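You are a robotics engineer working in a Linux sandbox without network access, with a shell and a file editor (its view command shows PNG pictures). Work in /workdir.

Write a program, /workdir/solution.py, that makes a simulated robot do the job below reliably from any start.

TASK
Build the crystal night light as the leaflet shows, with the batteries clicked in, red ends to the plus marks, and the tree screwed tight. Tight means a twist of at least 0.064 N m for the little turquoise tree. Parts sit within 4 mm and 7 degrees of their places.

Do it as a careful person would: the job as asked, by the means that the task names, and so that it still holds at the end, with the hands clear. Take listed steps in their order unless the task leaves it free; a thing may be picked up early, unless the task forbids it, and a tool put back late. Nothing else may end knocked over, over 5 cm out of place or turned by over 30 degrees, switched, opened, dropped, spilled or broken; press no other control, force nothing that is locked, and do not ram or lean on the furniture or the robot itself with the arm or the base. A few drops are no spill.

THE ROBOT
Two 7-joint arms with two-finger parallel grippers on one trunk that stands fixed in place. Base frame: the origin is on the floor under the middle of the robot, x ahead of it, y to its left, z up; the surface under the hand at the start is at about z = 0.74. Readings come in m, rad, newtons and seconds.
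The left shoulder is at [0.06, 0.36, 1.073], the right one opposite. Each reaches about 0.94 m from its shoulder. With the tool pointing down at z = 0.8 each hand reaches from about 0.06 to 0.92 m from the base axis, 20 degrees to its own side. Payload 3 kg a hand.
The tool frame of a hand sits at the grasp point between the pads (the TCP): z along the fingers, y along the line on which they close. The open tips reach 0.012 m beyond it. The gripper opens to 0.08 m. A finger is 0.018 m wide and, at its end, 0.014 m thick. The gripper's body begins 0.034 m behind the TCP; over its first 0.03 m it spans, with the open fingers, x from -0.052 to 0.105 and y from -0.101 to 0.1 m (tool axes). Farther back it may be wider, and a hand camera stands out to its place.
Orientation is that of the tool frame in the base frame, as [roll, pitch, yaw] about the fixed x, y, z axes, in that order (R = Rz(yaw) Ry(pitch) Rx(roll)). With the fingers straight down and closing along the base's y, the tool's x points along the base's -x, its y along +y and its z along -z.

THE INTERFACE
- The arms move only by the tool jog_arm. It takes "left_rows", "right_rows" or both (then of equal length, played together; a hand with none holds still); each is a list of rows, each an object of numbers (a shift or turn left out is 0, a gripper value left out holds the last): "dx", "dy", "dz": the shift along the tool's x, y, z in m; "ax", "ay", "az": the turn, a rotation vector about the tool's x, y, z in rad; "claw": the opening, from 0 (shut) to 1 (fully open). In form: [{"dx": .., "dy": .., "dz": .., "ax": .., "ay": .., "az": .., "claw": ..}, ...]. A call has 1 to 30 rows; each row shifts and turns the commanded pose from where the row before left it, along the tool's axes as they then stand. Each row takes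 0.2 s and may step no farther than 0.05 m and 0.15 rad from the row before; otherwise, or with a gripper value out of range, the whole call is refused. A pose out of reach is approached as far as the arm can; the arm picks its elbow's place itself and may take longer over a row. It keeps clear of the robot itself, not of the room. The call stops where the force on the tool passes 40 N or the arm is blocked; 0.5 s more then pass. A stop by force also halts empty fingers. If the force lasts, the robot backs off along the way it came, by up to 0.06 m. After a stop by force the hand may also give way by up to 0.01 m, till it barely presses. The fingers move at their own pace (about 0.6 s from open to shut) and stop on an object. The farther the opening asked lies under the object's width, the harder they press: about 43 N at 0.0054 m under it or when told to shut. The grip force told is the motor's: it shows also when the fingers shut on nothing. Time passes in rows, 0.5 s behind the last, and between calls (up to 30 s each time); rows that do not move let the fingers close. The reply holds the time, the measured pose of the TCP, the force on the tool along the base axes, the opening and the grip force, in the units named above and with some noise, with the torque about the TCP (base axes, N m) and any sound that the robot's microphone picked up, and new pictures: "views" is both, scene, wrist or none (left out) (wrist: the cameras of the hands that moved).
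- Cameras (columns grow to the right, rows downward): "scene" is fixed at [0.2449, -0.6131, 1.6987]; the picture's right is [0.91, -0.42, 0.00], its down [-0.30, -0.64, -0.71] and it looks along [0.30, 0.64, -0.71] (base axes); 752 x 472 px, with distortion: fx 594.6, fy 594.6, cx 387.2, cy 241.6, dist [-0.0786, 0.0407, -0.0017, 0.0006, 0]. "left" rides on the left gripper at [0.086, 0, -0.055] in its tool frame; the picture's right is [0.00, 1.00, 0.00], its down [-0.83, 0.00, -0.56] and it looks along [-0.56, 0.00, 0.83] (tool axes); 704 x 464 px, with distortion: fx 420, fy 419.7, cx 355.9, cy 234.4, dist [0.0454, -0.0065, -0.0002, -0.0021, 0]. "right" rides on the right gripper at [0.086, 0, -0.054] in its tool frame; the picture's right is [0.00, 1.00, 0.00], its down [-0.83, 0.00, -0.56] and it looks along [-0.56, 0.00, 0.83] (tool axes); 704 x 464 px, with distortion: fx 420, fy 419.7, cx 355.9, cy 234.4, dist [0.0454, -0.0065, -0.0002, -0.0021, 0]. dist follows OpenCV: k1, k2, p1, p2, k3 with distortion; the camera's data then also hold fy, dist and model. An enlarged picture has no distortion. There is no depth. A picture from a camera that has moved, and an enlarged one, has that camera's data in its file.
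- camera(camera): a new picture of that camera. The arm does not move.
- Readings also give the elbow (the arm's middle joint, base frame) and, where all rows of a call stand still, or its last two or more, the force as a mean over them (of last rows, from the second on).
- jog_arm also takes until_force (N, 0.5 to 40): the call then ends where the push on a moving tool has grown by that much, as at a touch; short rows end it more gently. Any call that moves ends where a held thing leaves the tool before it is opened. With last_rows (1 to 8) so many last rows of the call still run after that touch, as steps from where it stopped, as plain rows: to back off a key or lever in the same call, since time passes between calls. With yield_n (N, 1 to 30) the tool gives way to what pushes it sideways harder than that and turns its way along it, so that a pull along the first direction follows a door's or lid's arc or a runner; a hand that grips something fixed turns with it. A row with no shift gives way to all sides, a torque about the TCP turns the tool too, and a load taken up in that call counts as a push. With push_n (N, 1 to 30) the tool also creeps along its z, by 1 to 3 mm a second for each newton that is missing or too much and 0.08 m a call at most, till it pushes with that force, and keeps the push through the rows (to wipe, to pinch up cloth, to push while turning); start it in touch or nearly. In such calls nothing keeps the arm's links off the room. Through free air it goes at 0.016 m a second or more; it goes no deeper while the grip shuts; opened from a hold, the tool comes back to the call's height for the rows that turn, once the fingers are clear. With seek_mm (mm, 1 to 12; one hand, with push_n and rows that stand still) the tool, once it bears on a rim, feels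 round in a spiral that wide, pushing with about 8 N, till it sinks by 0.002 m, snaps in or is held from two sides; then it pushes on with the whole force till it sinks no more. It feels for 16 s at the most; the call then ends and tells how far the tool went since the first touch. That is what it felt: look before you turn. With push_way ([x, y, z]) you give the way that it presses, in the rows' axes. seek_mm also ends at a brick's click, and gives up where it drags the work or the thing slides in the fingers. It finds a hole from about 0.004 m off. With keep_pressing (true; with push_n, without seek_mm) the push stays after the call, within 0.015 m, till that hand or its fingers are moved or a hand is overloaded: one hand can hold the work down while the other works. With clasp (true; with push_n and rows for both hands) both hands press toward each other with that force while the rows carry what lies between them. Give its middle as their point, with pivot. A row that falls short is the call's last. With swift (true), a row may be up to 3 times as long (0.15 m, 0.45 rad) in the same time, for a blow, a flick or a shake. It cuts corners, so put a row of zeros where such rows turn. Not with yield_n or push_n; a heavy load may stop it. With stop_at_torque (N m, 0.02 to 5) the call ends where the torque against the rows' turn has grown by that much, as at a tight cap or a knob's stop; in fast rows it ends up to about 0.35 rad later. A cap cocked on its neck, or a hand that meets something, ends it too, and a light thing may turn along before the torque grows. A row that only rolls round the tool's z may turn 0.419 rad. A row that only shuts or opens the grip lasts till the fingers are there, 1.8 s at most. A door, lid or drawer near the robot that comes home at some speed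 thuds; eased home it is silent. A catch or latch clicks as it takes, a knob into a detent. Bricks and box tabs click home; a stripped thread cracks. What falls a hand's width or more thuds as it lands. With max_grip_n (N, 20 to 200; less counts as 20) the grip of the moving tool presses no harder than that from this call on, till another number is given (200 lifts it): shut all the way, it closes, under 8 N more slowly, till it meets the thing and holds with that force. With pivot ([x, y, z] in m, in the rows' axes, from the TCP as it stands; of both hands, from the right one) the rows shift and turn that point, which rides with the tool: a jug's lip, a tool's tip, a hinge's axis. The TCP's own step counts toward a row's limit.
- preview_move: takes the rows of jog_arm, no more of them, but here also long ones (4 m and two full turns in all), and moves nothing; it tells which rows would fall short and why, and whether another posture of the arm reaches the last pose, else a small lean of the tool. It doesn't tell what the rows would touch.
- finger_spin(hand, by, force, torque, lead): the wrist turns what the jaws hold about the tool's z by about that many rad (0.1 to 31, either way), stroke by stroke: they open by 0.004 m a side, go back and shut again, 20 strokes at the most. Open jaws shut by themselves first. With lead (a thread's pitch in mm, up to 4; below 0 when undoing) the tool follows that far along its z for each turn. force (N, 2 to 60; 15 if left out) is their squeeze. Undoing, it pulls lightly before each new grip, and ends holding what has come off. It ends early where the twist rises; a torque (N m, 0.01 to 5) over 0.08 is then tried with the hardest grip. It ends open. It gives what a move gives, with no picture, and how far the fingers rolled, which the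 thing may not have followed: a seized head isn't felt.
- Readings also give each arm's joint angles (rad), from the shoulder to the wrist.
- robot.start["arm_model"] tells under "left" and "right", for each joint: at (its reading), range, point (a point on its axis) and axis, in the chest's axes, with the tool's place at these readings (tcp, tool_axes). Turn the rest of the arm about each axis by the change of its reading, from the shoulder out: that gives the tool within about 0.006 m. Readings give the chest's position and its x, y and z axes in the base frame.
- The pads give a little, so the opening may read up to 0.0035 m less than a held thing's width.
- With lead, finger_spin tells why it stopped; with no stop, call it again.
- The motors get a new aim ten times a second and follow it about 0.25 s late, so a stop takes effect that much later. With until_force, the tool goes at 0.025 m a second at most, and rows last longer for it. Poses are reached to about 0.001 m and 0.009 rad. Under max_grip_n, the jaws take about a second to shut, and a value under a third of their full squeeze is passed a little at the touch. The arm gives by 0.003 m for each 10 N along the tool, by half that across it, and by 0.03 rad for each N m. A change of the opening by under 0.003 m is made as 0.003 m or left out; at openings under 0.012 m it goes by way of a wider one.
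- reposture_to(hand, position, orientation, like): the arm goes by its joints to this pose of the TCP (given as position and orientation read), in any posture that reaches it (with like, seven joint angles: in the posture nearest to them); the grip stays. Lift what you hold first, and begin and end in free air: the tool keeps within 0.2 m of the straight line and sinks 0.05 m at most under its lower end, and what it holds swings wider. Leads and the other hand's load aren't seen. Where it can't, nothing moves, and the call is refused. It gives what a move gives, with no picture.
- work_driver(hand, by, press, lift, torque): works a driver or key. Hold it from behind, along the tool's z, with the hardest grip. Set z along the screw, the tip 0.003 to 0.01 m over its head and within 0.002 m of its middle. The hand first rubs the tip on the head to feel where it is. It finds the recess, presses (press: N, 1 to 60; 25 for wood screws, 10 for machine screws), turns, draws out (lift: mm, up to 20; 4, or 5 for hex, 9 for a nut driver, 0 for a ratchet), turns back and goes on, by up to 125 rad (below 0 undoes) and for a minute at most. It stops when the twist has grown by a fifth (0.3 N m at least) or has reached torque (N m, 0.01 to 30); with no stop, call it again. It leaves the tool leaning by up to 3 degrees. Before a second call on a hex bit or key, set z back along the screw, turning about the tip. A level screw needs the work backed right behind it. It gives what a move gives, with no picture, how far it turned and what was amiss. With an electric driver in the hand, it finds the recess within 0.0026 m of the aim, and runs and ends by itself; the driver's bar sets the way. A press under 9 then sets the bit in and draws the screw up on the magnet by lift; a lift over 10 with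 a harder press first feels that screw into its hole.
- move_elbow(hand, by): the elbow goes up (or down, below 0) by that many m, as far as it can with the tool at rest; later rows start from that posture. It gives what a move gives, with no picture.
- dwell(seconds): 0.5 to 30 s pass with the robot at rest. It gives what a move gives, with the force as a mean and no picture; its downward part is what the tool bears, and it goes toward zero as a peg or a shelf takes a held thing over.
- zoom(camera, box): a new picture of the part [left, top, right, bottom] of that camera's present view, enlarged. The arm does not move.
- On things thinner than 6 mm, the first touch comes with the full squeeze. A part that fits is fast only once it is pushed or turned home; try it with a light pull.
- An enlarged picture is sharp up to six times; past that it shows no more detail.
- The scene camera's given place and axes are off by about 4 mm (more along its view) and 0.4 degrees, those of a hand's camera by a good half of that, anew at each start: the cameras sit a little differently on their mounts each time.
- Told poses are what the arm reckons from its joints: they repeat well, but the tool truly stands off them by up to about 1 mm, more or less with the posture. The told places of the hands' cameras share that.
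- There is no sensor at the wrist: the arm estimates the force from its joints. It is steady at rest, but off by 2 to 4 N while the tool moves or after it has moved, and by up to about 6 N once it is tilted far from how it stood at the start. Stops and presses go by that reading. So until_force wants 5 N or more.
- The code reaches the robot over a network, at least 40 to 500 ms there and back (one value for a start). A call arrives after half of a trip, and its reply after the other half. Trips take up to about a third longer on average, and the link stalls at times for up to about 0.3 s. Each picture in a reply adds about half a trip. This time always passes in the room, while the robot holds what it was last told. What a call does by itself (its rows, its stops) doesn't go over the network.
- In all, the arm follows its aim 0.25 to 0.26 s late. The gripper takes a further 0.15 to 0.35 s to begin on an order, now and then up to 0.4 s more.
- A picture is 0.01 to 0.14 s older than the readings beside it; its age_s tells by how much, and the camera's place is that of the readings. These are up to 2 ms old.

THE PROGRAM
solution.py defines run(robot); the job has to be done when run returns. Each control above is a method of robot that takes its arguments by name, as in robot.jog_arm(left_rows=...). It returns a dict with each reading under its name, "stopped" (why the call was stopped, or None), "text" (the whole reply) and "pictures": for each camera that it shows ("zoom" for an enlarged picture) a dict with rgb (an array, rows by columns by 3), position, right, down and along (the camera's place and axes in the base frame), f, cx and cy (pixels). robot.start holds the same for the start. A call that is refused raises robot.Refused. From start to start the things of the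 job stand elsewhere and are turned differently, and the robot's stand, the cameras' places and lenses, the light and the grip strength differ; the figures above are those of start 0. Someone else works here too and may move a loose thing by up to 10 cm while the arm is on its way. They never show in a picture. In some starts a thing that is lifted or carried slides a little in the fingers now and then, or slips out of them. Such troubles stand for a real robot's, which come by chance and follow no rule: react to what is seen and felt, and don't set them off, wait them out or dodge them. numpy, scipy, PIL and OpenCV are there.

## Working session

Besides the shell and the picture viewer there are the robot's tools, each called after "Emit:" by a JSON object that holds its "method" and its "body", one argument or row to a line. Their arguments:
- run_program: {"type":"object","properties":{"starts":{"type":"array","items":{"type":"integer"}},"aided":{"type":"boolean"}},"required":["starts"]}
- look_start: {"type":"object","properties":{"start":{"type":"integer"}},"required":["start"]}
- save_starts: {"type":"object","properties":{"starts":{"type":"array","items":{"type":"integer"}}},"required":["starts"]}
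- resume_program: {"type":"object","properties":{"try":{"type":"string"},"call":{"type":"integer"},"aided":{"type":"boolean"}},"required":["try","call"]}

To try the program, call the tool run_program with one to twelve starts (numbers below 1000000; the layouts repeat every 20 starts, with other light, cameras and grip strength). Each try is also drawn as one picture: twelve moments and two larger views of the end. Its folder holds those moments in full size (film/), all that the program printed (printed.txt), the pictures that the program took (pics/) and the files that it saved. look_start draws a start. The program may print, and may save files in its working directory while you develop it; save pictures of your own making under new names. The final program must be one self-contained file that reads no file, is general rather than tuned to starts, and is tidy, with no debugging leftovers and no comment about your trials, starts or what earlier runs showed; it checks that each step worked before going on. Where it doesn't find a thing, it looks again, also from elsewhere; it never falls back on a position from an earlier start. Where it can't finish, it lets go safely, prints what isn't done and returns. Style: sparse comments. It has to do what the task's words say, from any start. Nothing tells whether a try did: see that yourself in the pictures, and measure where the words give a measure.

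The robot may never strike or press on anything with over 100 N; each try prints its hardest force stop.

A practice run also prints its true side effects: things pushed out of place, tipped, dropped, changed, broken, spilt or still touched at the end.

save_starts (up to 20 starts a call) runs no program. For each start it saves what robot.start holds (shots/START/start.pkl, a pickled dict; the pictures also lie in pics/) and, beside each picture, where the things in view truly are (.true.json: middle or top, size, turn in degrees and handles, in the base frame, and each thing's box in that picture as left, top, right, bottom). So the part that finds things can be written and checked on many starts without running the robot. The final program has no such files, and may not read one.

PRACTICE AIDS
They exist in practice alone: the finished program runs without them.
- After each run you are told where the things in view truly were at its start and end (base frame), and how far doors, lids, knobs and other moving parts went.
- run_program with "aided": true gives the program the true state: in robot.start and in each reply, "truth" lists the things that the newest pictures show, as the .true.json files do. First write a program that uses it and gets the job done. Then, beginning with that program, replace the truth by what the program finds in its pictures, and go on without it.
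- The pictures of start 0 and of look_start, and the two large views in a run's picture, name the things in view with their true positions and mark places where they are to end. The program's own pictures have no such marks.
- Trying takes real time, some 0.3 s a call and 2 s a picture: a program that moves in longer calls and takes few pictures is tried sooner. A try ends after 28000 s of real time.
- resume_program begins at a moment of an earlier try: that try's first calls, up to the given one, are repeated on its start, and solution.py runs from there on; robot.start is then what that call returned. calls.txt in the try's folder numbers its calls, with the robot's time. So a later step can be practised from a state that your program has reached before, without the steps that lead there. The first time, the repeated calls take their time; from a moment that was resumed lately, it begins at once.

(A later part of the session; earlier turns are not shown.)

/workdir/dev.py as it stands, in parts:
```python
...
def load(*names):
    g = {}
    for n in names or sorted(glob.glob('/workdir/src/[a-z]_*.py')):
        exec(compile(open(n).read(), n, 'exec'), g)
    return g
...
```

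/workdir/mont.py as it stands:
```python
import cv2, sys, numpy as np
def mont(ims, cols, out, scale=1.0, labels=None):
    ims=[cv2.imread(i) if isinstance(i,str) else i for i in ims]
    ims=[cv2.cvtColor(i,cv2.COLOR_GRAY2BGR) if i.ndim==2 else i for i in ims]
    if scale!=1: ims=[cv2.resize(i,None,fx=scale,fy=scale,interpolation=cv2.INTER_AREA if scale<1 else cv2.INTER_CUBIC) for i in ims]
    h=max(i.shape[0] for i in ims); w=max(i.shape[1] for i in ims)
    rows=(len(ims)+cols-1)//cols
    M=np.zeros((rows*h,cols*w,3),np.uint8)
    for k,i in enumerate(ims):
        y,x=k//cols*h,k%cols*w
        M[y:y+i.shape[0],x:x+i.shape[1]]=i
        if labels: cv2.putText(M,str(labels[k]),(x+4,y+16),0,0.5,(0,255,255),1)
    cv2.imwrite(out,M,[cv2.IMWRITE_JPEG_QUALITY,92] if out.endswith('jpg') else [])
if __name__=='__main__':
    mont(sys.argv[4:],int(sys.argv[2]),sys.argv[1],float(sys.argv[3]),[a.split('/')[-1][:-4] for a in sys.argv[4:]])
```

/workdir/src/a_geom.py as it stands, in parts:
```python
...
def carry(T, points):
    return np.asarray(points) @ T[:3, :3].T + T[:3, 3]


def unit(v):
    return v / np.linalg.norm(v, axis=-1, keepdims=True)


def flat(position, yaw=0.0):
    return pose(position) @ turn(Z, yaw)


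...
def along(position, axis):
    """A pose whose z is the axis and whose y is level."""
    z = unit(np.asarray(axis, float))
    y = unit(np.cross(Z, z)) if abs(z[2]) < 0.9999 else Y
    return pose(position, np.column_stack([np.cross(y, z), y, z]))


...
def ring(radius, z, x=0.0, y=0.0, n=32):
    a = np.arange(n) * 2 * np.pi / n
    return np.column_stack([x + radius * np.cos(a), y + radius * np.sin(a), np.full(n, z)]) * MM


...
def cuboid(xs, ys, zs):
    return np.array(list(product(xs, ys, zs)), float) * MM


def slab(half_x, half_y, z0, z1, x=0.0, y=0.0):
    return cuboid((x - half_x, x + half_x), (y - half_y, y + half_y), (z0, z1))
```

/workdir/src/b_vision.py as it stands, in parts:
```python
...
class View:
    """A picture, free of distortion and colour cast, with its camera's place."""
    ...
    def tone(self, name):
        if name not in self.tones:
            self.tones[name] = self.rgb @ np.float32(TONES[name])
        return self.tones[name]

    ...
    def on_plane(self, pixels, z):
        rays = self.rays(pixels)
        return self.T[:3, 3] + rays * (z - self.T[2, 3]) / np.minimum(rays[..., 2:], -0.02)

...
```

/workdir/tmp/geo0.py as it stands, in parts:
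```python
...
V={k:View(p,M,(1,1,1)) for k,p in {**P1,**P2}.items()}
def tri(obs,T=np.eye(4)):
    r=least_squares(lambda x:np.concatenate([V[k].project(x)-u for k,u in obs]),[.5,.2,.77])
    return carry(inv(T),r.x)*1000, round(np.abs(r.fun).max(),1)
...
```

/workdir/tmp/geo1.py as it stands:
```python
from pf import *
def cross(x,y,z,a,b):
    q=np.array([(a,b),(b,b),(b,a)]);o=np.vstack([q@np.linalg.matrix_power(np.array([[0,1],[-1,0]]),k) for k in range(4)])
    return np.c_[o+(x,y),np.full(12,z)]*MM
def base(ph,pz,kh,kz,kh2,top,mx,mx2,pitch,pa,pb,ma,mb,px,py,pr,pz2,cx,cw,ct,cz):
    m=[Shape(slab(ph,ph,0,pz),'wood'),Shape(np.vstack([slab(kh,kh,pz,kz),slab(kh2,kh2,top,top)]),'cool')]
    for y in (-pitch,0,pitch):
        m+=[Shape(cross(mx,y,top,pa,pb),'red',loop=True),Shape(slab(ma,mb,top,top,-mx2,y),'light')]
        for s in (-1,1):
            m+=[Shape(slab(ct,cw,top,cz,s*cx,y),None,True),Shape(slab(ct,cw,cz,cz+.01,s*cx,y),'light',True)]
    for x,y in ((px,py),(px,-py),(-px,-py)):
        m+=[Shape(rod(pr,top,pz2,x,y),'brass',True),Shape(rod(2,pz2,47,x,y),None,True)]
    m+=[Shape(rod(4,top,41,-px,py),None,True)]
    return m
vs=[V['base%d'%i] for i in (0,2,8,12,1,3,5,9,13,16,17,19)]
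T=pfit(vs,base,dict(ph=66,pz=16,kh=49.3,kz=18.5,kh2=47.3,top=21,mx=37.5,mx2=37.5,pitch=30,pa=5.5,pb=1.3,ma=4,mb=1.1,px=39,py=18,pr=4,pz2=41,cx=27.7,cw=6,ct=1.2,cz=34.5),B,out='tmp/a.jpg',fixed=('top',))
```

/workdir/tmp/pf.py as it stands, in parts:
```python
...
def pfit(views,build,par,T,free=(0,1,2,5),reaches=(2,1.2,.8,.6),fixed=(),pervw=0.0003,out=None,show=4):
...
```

View /workdir/tmp/a.jpg

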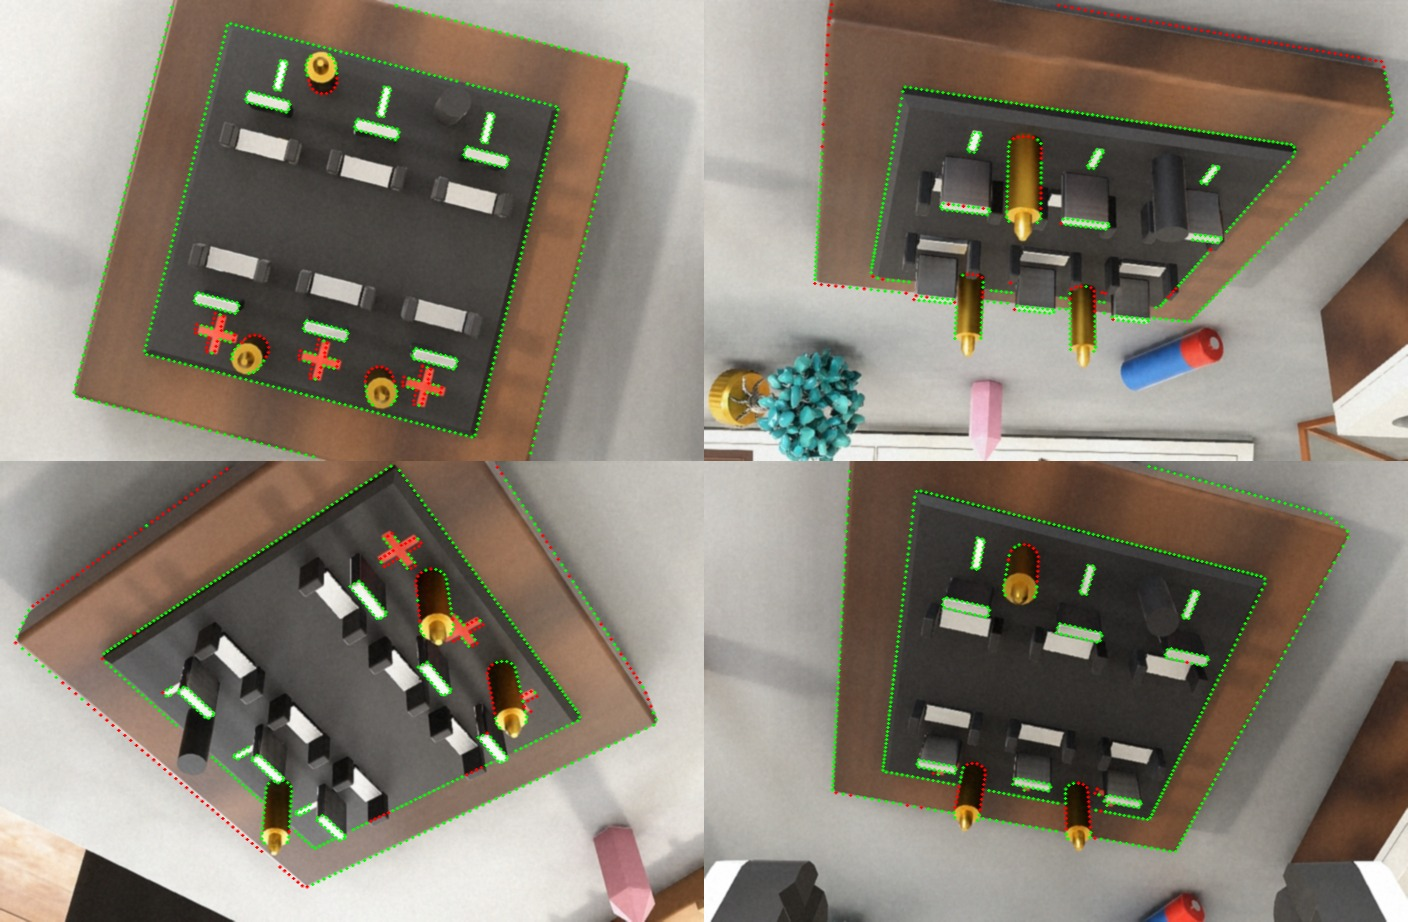

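```bash
cd /workdir; sed -i 's/cx,cw,ct,cz):/cx,cw,ct,cz,oy,oy2):/; s/cross(mx,y,top/cross(mx,y+oy,top/; s/-mx2,y),/-mx2,y+oy2),/; s/cz=34.5)/cz=34.5,oy=.7,oy2=0)/; s/^T=pfit/if __name__=="__main__": T=pfit/' tmp/geo1.py; python3 tmp/geo1.py; cat > tmp/geo2.py <<'E'
from pf import *
T=flat((0.435,0.376,0.741),174*DEG)
v=V['board0']
for u in [(132/.8,46/.8),(461/.8,75/.8),(393/.8,316/.8),(132/.8,297/.8),(222/.8,78/.8),(369/.8,90/.8),(325/.8,299/.8),(159/.8,95/.8),(424/.8,118/.8),(154/.8,275/.8),(378/.8,292/.8)]:
    print(carry(inv(T),V['board1'].on_plane(u,.743))*1000)
T=flat((0.566,0.374,0.741),-97*DEG)
f=lambda x,y,c=0:((x-c*563)/.8,(y-369)/.8)
print('top corner',tri([('cover2',f(98,558)),('cover3',f(1047,566,1))],T))
print('hole',tri([('cover2',f(175,600)),('cover3',f(979,607,1))],T))
print('stud tip',tri([('cover2',f(272,712)),('cover3',f(906,717,1))],T))
print('boss top',tri([('cover2',f(272,683)),('cover3',f(899,688,1))],T))
print('wall top',tri([('cover2',f(103,523)),('cover3',f(1035,529,1))],T))
print('bottom',tri([('cover2',f(122,427)),('cover3',f(995,423,1))],T))
T=flat((0.769,0.423,0.741),44*DEG)
a=lambda x,y:(x-704,y-928);b=lambda x,y:(x-704,y-922)
print('case top',tri([('case0',a(1086,1206)),('case2',b(1086,1070))],T),tri([('case0',a(922,1231)),('case2',b(910,1178))],T),tri([('case0',a(1181,1243)),('case2',b(1190,1222))],T))
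print('case bot',tri([('case0',a(1083,962)),('case2',b(1077,996))],T),tri([('case0',a(939,1027)),('case2',b(956,1077))],T))
print('knob',tri([('case0',a(1056,1268)),('case2',b(1054,1219))],T))
z=[V['case0'].rgb[250:370,290:420],V['case0'].rgb[20:140,320:450]]
mont([cv2.resize(a.astype(np.uint8)[...,::-1],None,fx=4,fy=4,interpolation=cv2.INTER_CUBIC) for a in z],2,'tmp/a.jpg')
E
python3 tmp/geo2.py
```

```text
{'ph': 65.3, 'pz': 16.01, 'kh': 48.17, 'kz': 18.8, 'kh2': 44.44, 'mx': 37.4, 'mx2': -139.12, 'pitch': 29.98, 'pa': 5.52, 'pb': 1.23, 'ma': 180.58, 'mb': 1.01, 'px': 38.87, 'py': 18.0, 'pr': 3.92, 'pz2': 40.63, 'cx': 27.64, 'cw': 5.89, 'ct': 1.45, 'cz': 33.95, 'oy': 0.89, 'oy2': -0.01} 
pose [504.03 210.12 741.27] -14.337832461861584 0.0 med 0.07556603504792075
[47.81 39.22  2.  ]
[ 47.58 -39.02   2.  ]
[-42.14 -39.28   2.  ]
[-41.36  39.38   2.  ]
[40.84 17.8   2.  ]
[ 40.93 -17.86   2.  ]
[-36.46 -17.7    2.  ]
[34.21 32.72  2.  ]
[ 33.82 -32.9    2.  ]
[-31.    33.03   2.  ]
[-31.76 -32.85   2.  ]
top corner (array([ 54.14, -53.63,  48.36]), np.float64(2.0))
hole (array([ 33.65, -33.35,  48.04]), np.float64(1.1))
stud tip (array([ 0.62,  0.17, 68.61]), np.float64(0.9))
boss top (array([ 0.62,  0.12, 58.33]), np.float64(0.4))
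wall top (array([ 54.4 , -54.08,  36.76]), np.float64(1.5))
bottom (array([ 54.  , -54.05,  -1.28]), np.float64(0.1))
case top (array([-56.73,  56.92, 143.13]), np.float64(1.1)) (array([-55.89, -59.25, 140.4 ]), np.float64(0.7)) (array([ 57.55,  57.96, 142.89]), np.float64(1.2))
case bot (array([-56.63,  58.35,  -0.77]), np.float64(0.2)) (array([-57.64, -54.62,   0.49]), np.float64(1.3))
knob (array([ -0.01,   0.23, 160.83]), np.float64(0.0))
```

View /workdir/tmp/a.jpg

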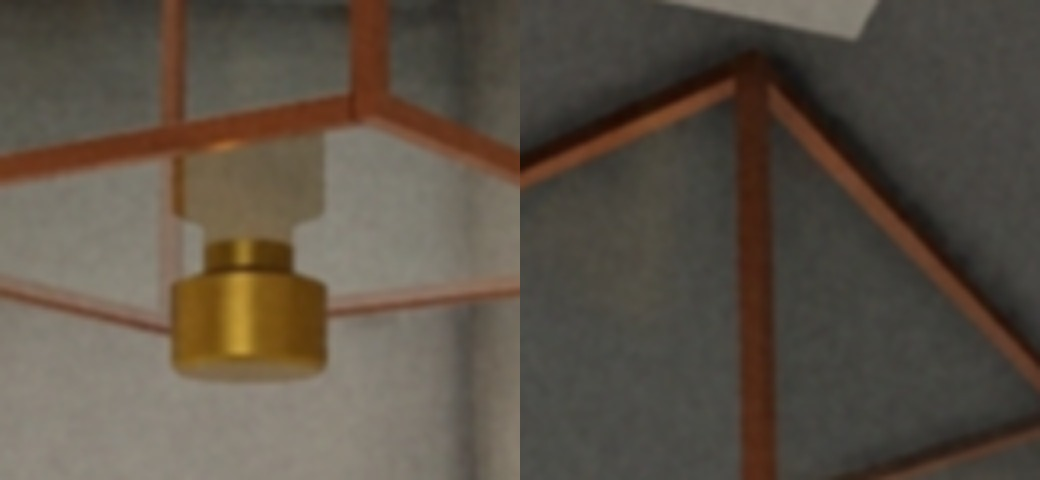

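```bash
cd /workdir; cat > tmp/geo3.py <<'E'
from pf import *
def board(hx,hy,t,rx,ry,rr,rh,px,py,ph,pz,cx,cy,cz,cox,coy):
    m=[Shape(slab(hx,hy,0,t),'green'),Shape(slab(cx,cy,t,cz,cox,coy),'dark',True)]
    for x,y in ((rx,ry),(rx,-ry),(-rx,-ry)): m+=[Shape(ring(rr,t,x,y),'gold')]
    for x,y in product((-px,px),(-py,py)): m+=[Shape(slab(ph,ph,t,pz,x,y),'gold',True)]
    return m
P0=pickle.load(open('runs/002_start4/pics.pkl','rb'))
T=pfit([V['board%d'%i] for i in range(3)],board,dict(hx=45,hy=40,t=2,rx=39,ry=18,rr=5,rh=2.5,px=33,py=33,ph=3.5,pz=3,cx=12,cy=8.5,cz=12,cox=0,coy=0),flat((0.4325,0.376,0.741),174*DEG),reaches=(4,2,1,.6),fixed=('rh',),out='tmp/a1.jpg',show=2)
def cover(h,z0,z1,hx,hr,br,bz,sr,sz):
    m=[Shape(slab(h,h,z0,z1),'white'),Shape(rod(br,z1,bz),'brass',True),Shape(rod(sr,bz,sz),None,True)]
    for x,y in product((-hx,hx),(-hx,hx)): m+=[Shape(ring(hr,z1,x,y),'dark')]
    return m
T=pfit([V['cover%d'%i] for i in range(4)],cover,dict(h=54,z0=38,z1=49.5,hx=33.5,hr=9,br=12,bz=60,sr=3,sz=71),flat((0.566,0.374,0.740),-97*DEG),reaches=(3,2,1,.6),fixed=('sr','sz','z1'),out='tmp/a2.jpg',show=2)
def case(h,b,H,kr,k0,k1):
    m=[Shape(rod(kr,k0,k1),'brass',True)]
    for s in (-1,1):
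        for z0 in (0,H-b):
            m+=[Shape(cuboid((-h,h),(s*h,s*(h-b)),(z0,z0+b)),'copper',True),Shape(cuboid((s*h,s*(h-b)),(-h,h),(z0,z0+b)),'copper',True)]
        for t in (-1,1): m+=[Shape(cuboid((s*h,s*(h-b)),(t*h,t*(h-b)),(0,H)),'copper',True)]
    return m
T=pfit([V['case%d'%i] for i in range(3)],case,dict(h=58,b=3.5,H=143,kr=11,k0=150,k1=163),flat((0.769,0.423,0.740),44*DEG),reaches=(3,2,1.4,1),out='tmp/a3.jpg',show=2)
def crystal(r,h,H,rt): return [Shape(np.vstack([rod(r,0,h,n=6),ring(rt,H,n=6)]),'pink')]
T=pfit([V['crystal%d'%i] for i in range(2)],crystal,dict(r=8,h=28,H=38,rt=.5),flat((0.5,0.083,0.741),(-88+30)*DEG),reaches=(3,2,1,.4),out='tmp/a4.jpg')
def battery(r,a,b,c): return [Shape(rod(r,a,b),'blue',True),Shape(rod(r,b,c),'red',True),Shape(rod(2.7,c,25.2),None,True)]
T=pfit([V['battery%d'%i] for i in range(2)],battery,dict(r=7,a=-25.2,b=12.5,c=24),along((0.651,0.259,0.748),(np.cos(143*DEG),np.sin(143*DEG),0)),free=(0,1,2,3),fixed=('a',),reaches=(3,2,1,.4),out='tmp/a5.jpg')
def tree(nr,n0,n1,cr,cz,ch,fl):
    a=np.linspace(-1.4,1.4,9)
    return [Shape(rod(nr,n0,n1),'brass',True),Shape(np.vstack([ring(cr*np.cos(t),cz+ch*np.sin(t)*(1 if t>0 else fl),n=24) for t in a]),'teal',True),Shape(rod(3,n1,45,n=8),None,True)]
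ax=np.array([np.cos(55*DEG)*np.sin(76*DEG),np.sin(55*DEG)*np.sin(76*DEG),np.cos(76*DEG)])
T=pfit([V['tree%d'%i] for i in range(1,4)],tree,dict(nr=13,n0=0,n1=13,cr=25,cz=56,ch=13,fl=1),along(np.array((0.67,0.089,0.762))-ax*0.0345,ax),free=(0,1,2,3,4),fixed=('n0',),reaches=(5,4,3,2),out='tmp/a6.jpg',show=3);print(T[:3,2])
mont([np.vstack([cv2.imread('tmp/a%d.jpg'%i)[:461] for i in r]) for r in ((1,2,3),(4,5,6))],2,'tmp/a.jpg',0.55)
E
python3 tmp/geo3.py
```

```text
{'hx': 44.71, 'hy': 39.64, 't': 1.92, 'rx': 38.82, 'ry': 17.95, 'rr': 5.18, 'px': 32.88, 'py': 32.88, 'ph': 3.44, 'pz': 3.21, 'cx': 12.72, 'cy': 8.53, 'cz': 11.79, 'cox': -0.14, 'coy': -0.29} 
pose [434.75 376.04 740.48] 173.78744615872418 8.537736462515939e-07 med 0.037540667604909636
{'h': 53.84, 'z0': 37.56, 'hx': 32.93, 'hr': 8.51, 'br': 11.87, 'bz': 61.76} 
pose [565.73 373.43 739.88] -96.85645718885634 8.537736462515939e-07 med 0.05168047137845995
{'h': 58.22, 'b': 3.16, 'H': 144.75, 'kr': 11.48, 'k0': 149.99, 'k1': 162.59} 
pose [768.86 423.26 740.17] 44.1542808146863 8.537736462515939e-07 med 0.2283629365610571
{'r': 8.04, 'h': 26.82, 'H': 36.73, 'rt': -0.72} 
pose [500.18  82.53 740.48] -57.899881070515605 1.2074182697257333e-06 med 0.0288747600214307
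{'r': 7.04, 'b': 11.87, 'c': 22.6} 
pose [650.24 259.24 752.41] 142.18384137423772 90.0 med 0.017004683846006403
{'nr': 18.11, 'n1': 4.17, 'cr': 25.01, 'cz': 47.3, 'ch': 7.54, 'fl': 1.97} 
pose [654.99  72.26 761.83] 53.84248801912624 77.54139303310635 med 0.535182193896523
[0.58 0.78 0.22]
```

View /workdir/tmp/a.jpg

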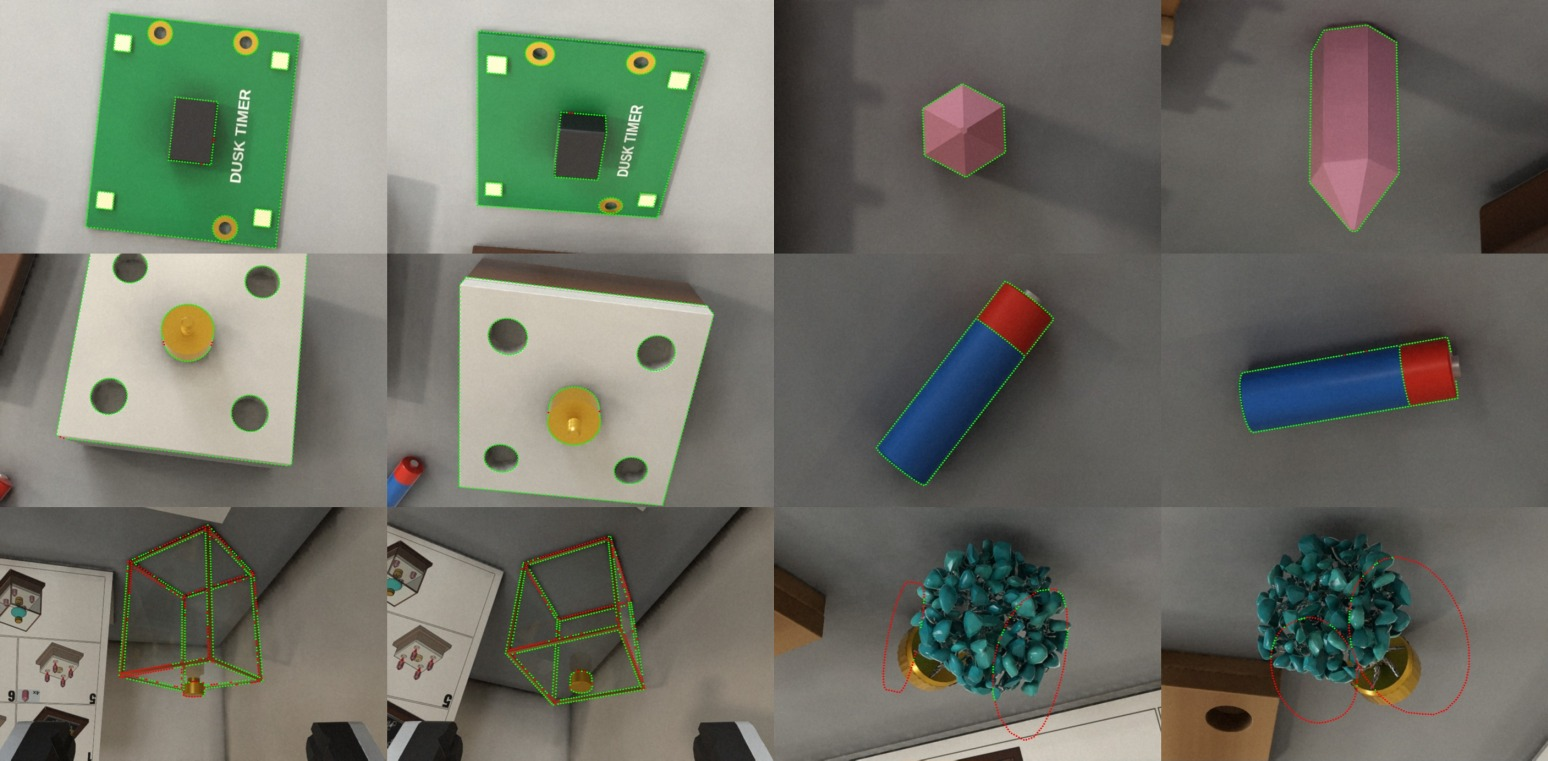

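```bash
cd /workdir; python3 - <<'E'
s=open('tmp/geo3.py').read()
L=s.split('\n')
L=[l for l in L if not (l.startswith('T=pfit') and ('board' in l or 'cover' in l or 'crystal' in l)) and not l.startswith('mont')]
s='\n'.join(L).replace('55*DEG','145*DEG').replace("0.651,0.259,0.748","0.651,0.259,0.7476").replace("free=(0,1,2,3),fixed=('a',)","free=(1,2,3),fixed=('a',)")
s=s.replace("def case(h,b,H,kr,k0,k1)","def case(h,b,H,kr,k0,k1,hv,bv,bz)").replace("(0,H-b)","(0,H-bz)").replace("z0+b)","z0+bz)").replace("cuboid((s*h,s*(h-b)),(t*h,t*(h-b)),(0,H))","cuboid((s*hv,s*(hv-bv)),(t*hv,t*(hv-bv)),(0,H))").replace("k1=163)","k1=163,hv=58,bv=3.5,bz=3.5)").replace("reaches=(3,2,1.4,1),out='tmp/a3.jpg',show=2","reaches=(3,2,2,1.4,1),out='tmp/a3.jpg',show=4")
s=s.replace("range(3)],case","range(3)]+[View(P1['case%d'%i],M,(1,1,1)) for i in (0,1)],case")
s+="\nmont([cv2.imread('tmp/a3.jpg'),cv2.imread('tmp/a6.jpg')],1,'tmp/a.jpg',0.85)"
open('tmp/geo4.py','w').write(s)
E
python3 tmp/geo4.py
```

```text
{'h': 58.25, 'b': 2.7, 'H': 145.83, 'kr': 11.55, 'k0': 150.92, 'k1': 163.67, 'hv': 58.49, 'bv': 3.38, 'bz': 3.66} 
pose [769.93 423.33 738.41] 44.08823245118278 0.0 med 0.16486208511818543
{'r': 7.16, 'b': 12.54, 'c': 23.47} 
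pose [651.77 259.95 747.6 ] 142.1842657657581 90.0 med 0.01789858183281188
{'nr': 10.41, 'n1': 10.66, 'cr': 22.75, 'cz': 57.49, 'ch': 11.7, 'fl': 1.15} 
pose [696.68  73.6  746.29] 142.30893695151647 69.06283864909223 med 0.5285369238712034
[-0.73  0.59  0.36]
```

View /workdir/tmp/a.jpg

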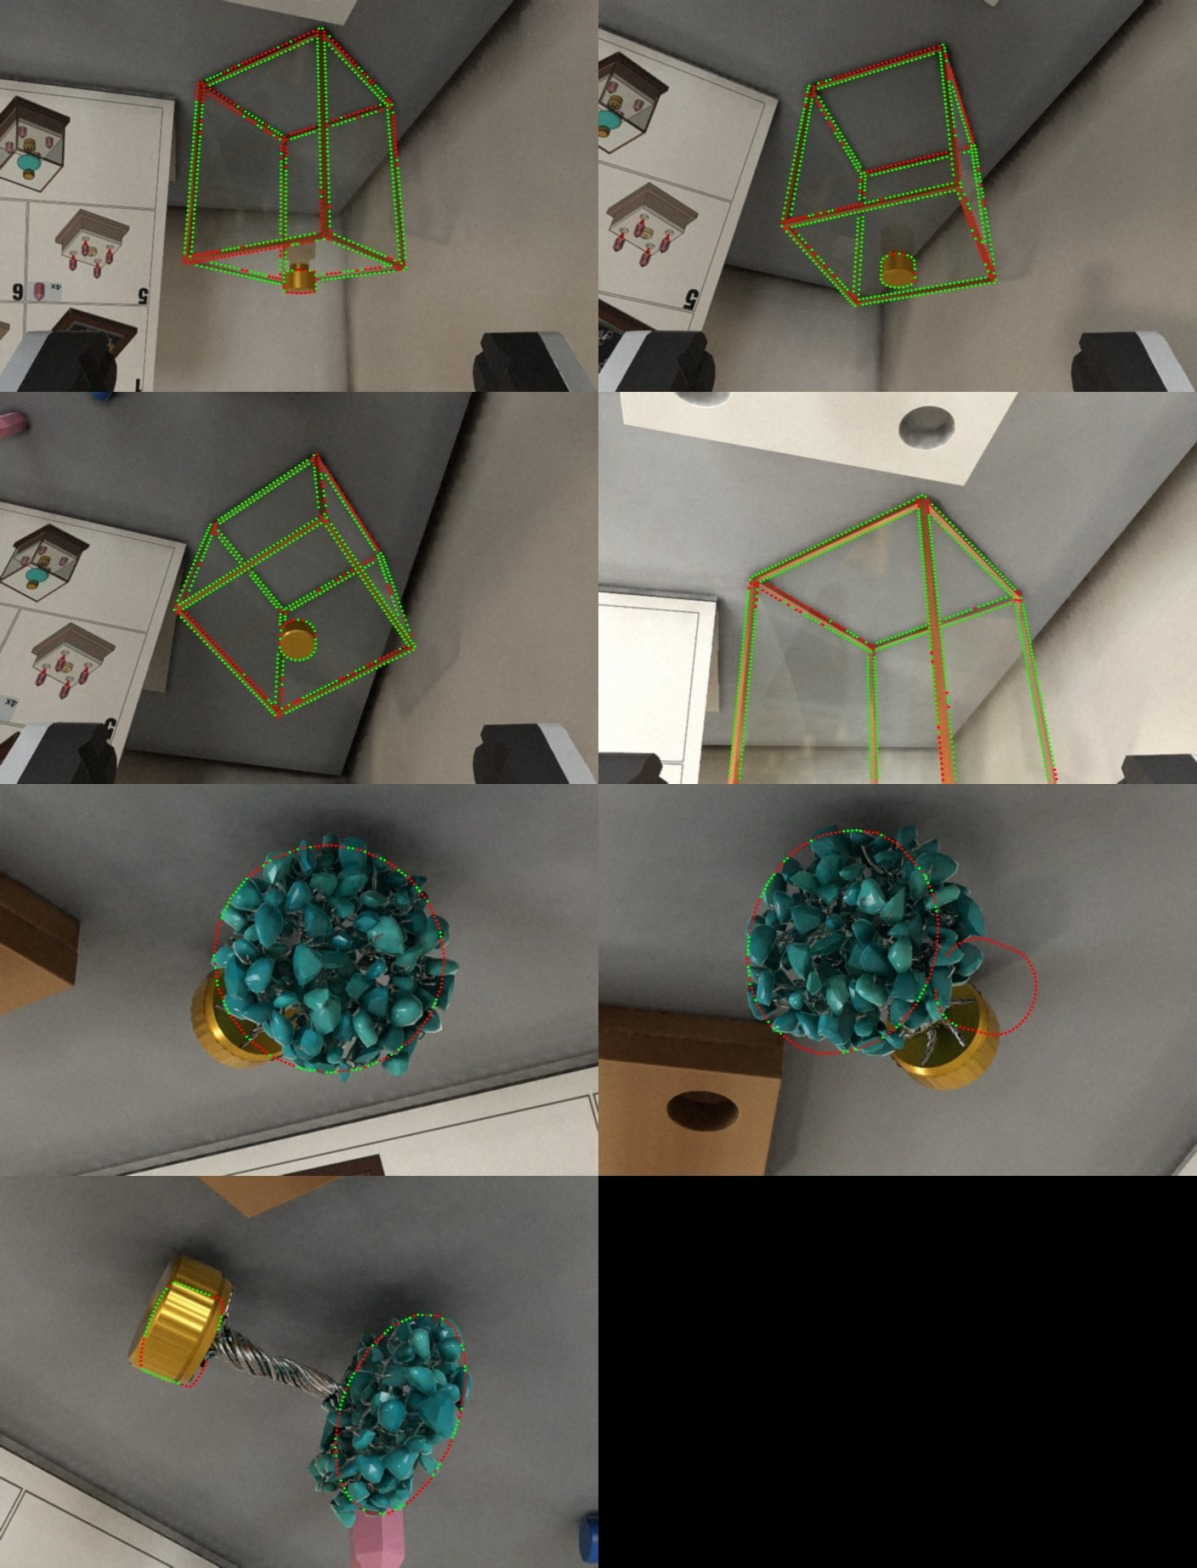

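```bash
cd /workdir; cat > tmp/geo5.py <<'E'
from pf import *
vs=[V['tree%d'%i] for i in range(1,4)]
n,_=tri([('tree1',(285,272)),('tree2',(1110-704,294)),('tree3',(213,630-461))]);c,_2=tri([('tree1',(395,205)),('tree2',(1018-704,185)),('tree3',(460,748-461))])
print(n,_,c,_2,np.linalg.norm(c-n),unit(c-n))
ax=unit(c-n)
def nut(nr,h,nr2,c): return [Shape(np.vstack([rod(nr,-h+c,h-c),rod(nr2,-h,h)]),'brass',True)]
for v in vs:
    m=cv2.dilate((v.tone('teal')>12).astype(np.uint8),np.ones((15,15),np.uint8)); v.hidden=m
T=pfit(vs,nut,dict(nr=13,h=7,nr2=12,c=1.5),along(n/1000,ax),free=(0,1,2,3,4),reaches=(3,2,1,.6),out='tmp/a6.jpg',show=3);print(T[:3,2],np.arctan2(T[1,2],T[0,2])/DEG)
print('crown in nut frame',carry(inv(T),c/1000)*1000)
for v in vs:
    m=(v.tone('teal')>12).astype(np.uint8); m=cv2.morphologyEx(m,cv2.MORPH_CLOSE,cv2.getStructuringElement(2,(41,41)))
    v.hidden*=0; v.tones['teal']=cv2.GaussianBlur(m*100.,(0,0),2).astype(np.float32)
def crown(cr,ch,fl):
    a=np.linspace(-1.4,1.4,9)
    return [Shape(np.vstack([ring(cr*np.cos(t),ch*np.sin(t)*(1 if t>0 else fl),n=24) for t in a]),'teal',True)]
C=pfit(vs,crown,dict(cr=24,ch=12,fl=1),along(c/1000,ax),free=(0,1,2,3,4),reaches=(5,4,4),out='tmp/a7.jpg',fixed=('fl',),show=3);print(C[:3,2],carry(inv(T),C[:3,3])*1000)
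mont([cv2.imread('tmp/a6.jpg'),cv2.imread('tmp/a7.jpg')],2,'tmp/a.jpg',0.5)
E
python3 tmp/geo5.py; python3 - <<'E'
import cv2,sys
sys.path.insert(0,'/workdir')
from mont import mont
import pickle
P=pickle.load(open('/workdir/runs/004_start12/pics.pkl','rb'))
a=cv2.imread('/workdir/tmp/a.jpg')
b=cv2.resize(P['case1']['rgb'][...,::-1],None,fx=1.5,fy=1.5,interpolation=cv2.INTER_CUBIC)
mont([a,b[80:,150:]],1,'/workdir/tmp/a.jpg')
E
```

```text
[683.57  64.57 754.1 ] 5.5 [658.81 107.21 766.39] 5.5 50.814593579465246 [-0.49  0.84  0.24]
{'nr': 12.69, 'h': 5.52, 'nr2': 12.74, 'c': 1.14} 
pose [683.76  65.53 753.72] 121.11424036146026 74.75301194466755 med 0.0610467534879095
[-0.5   0.82  0.26] 121.44519117200979
crown in nut frame [ 0.55 -0.45 50.2 ]
{'cr': 24.83, 'ch': 11.81} 
pose [658.53 107.55 765.62] 118.66371478051461 75.27055044179066 med 0.6776211388506799
[-0.46  0.85  0.25] [ 1.41 -0.38 50.42]
```

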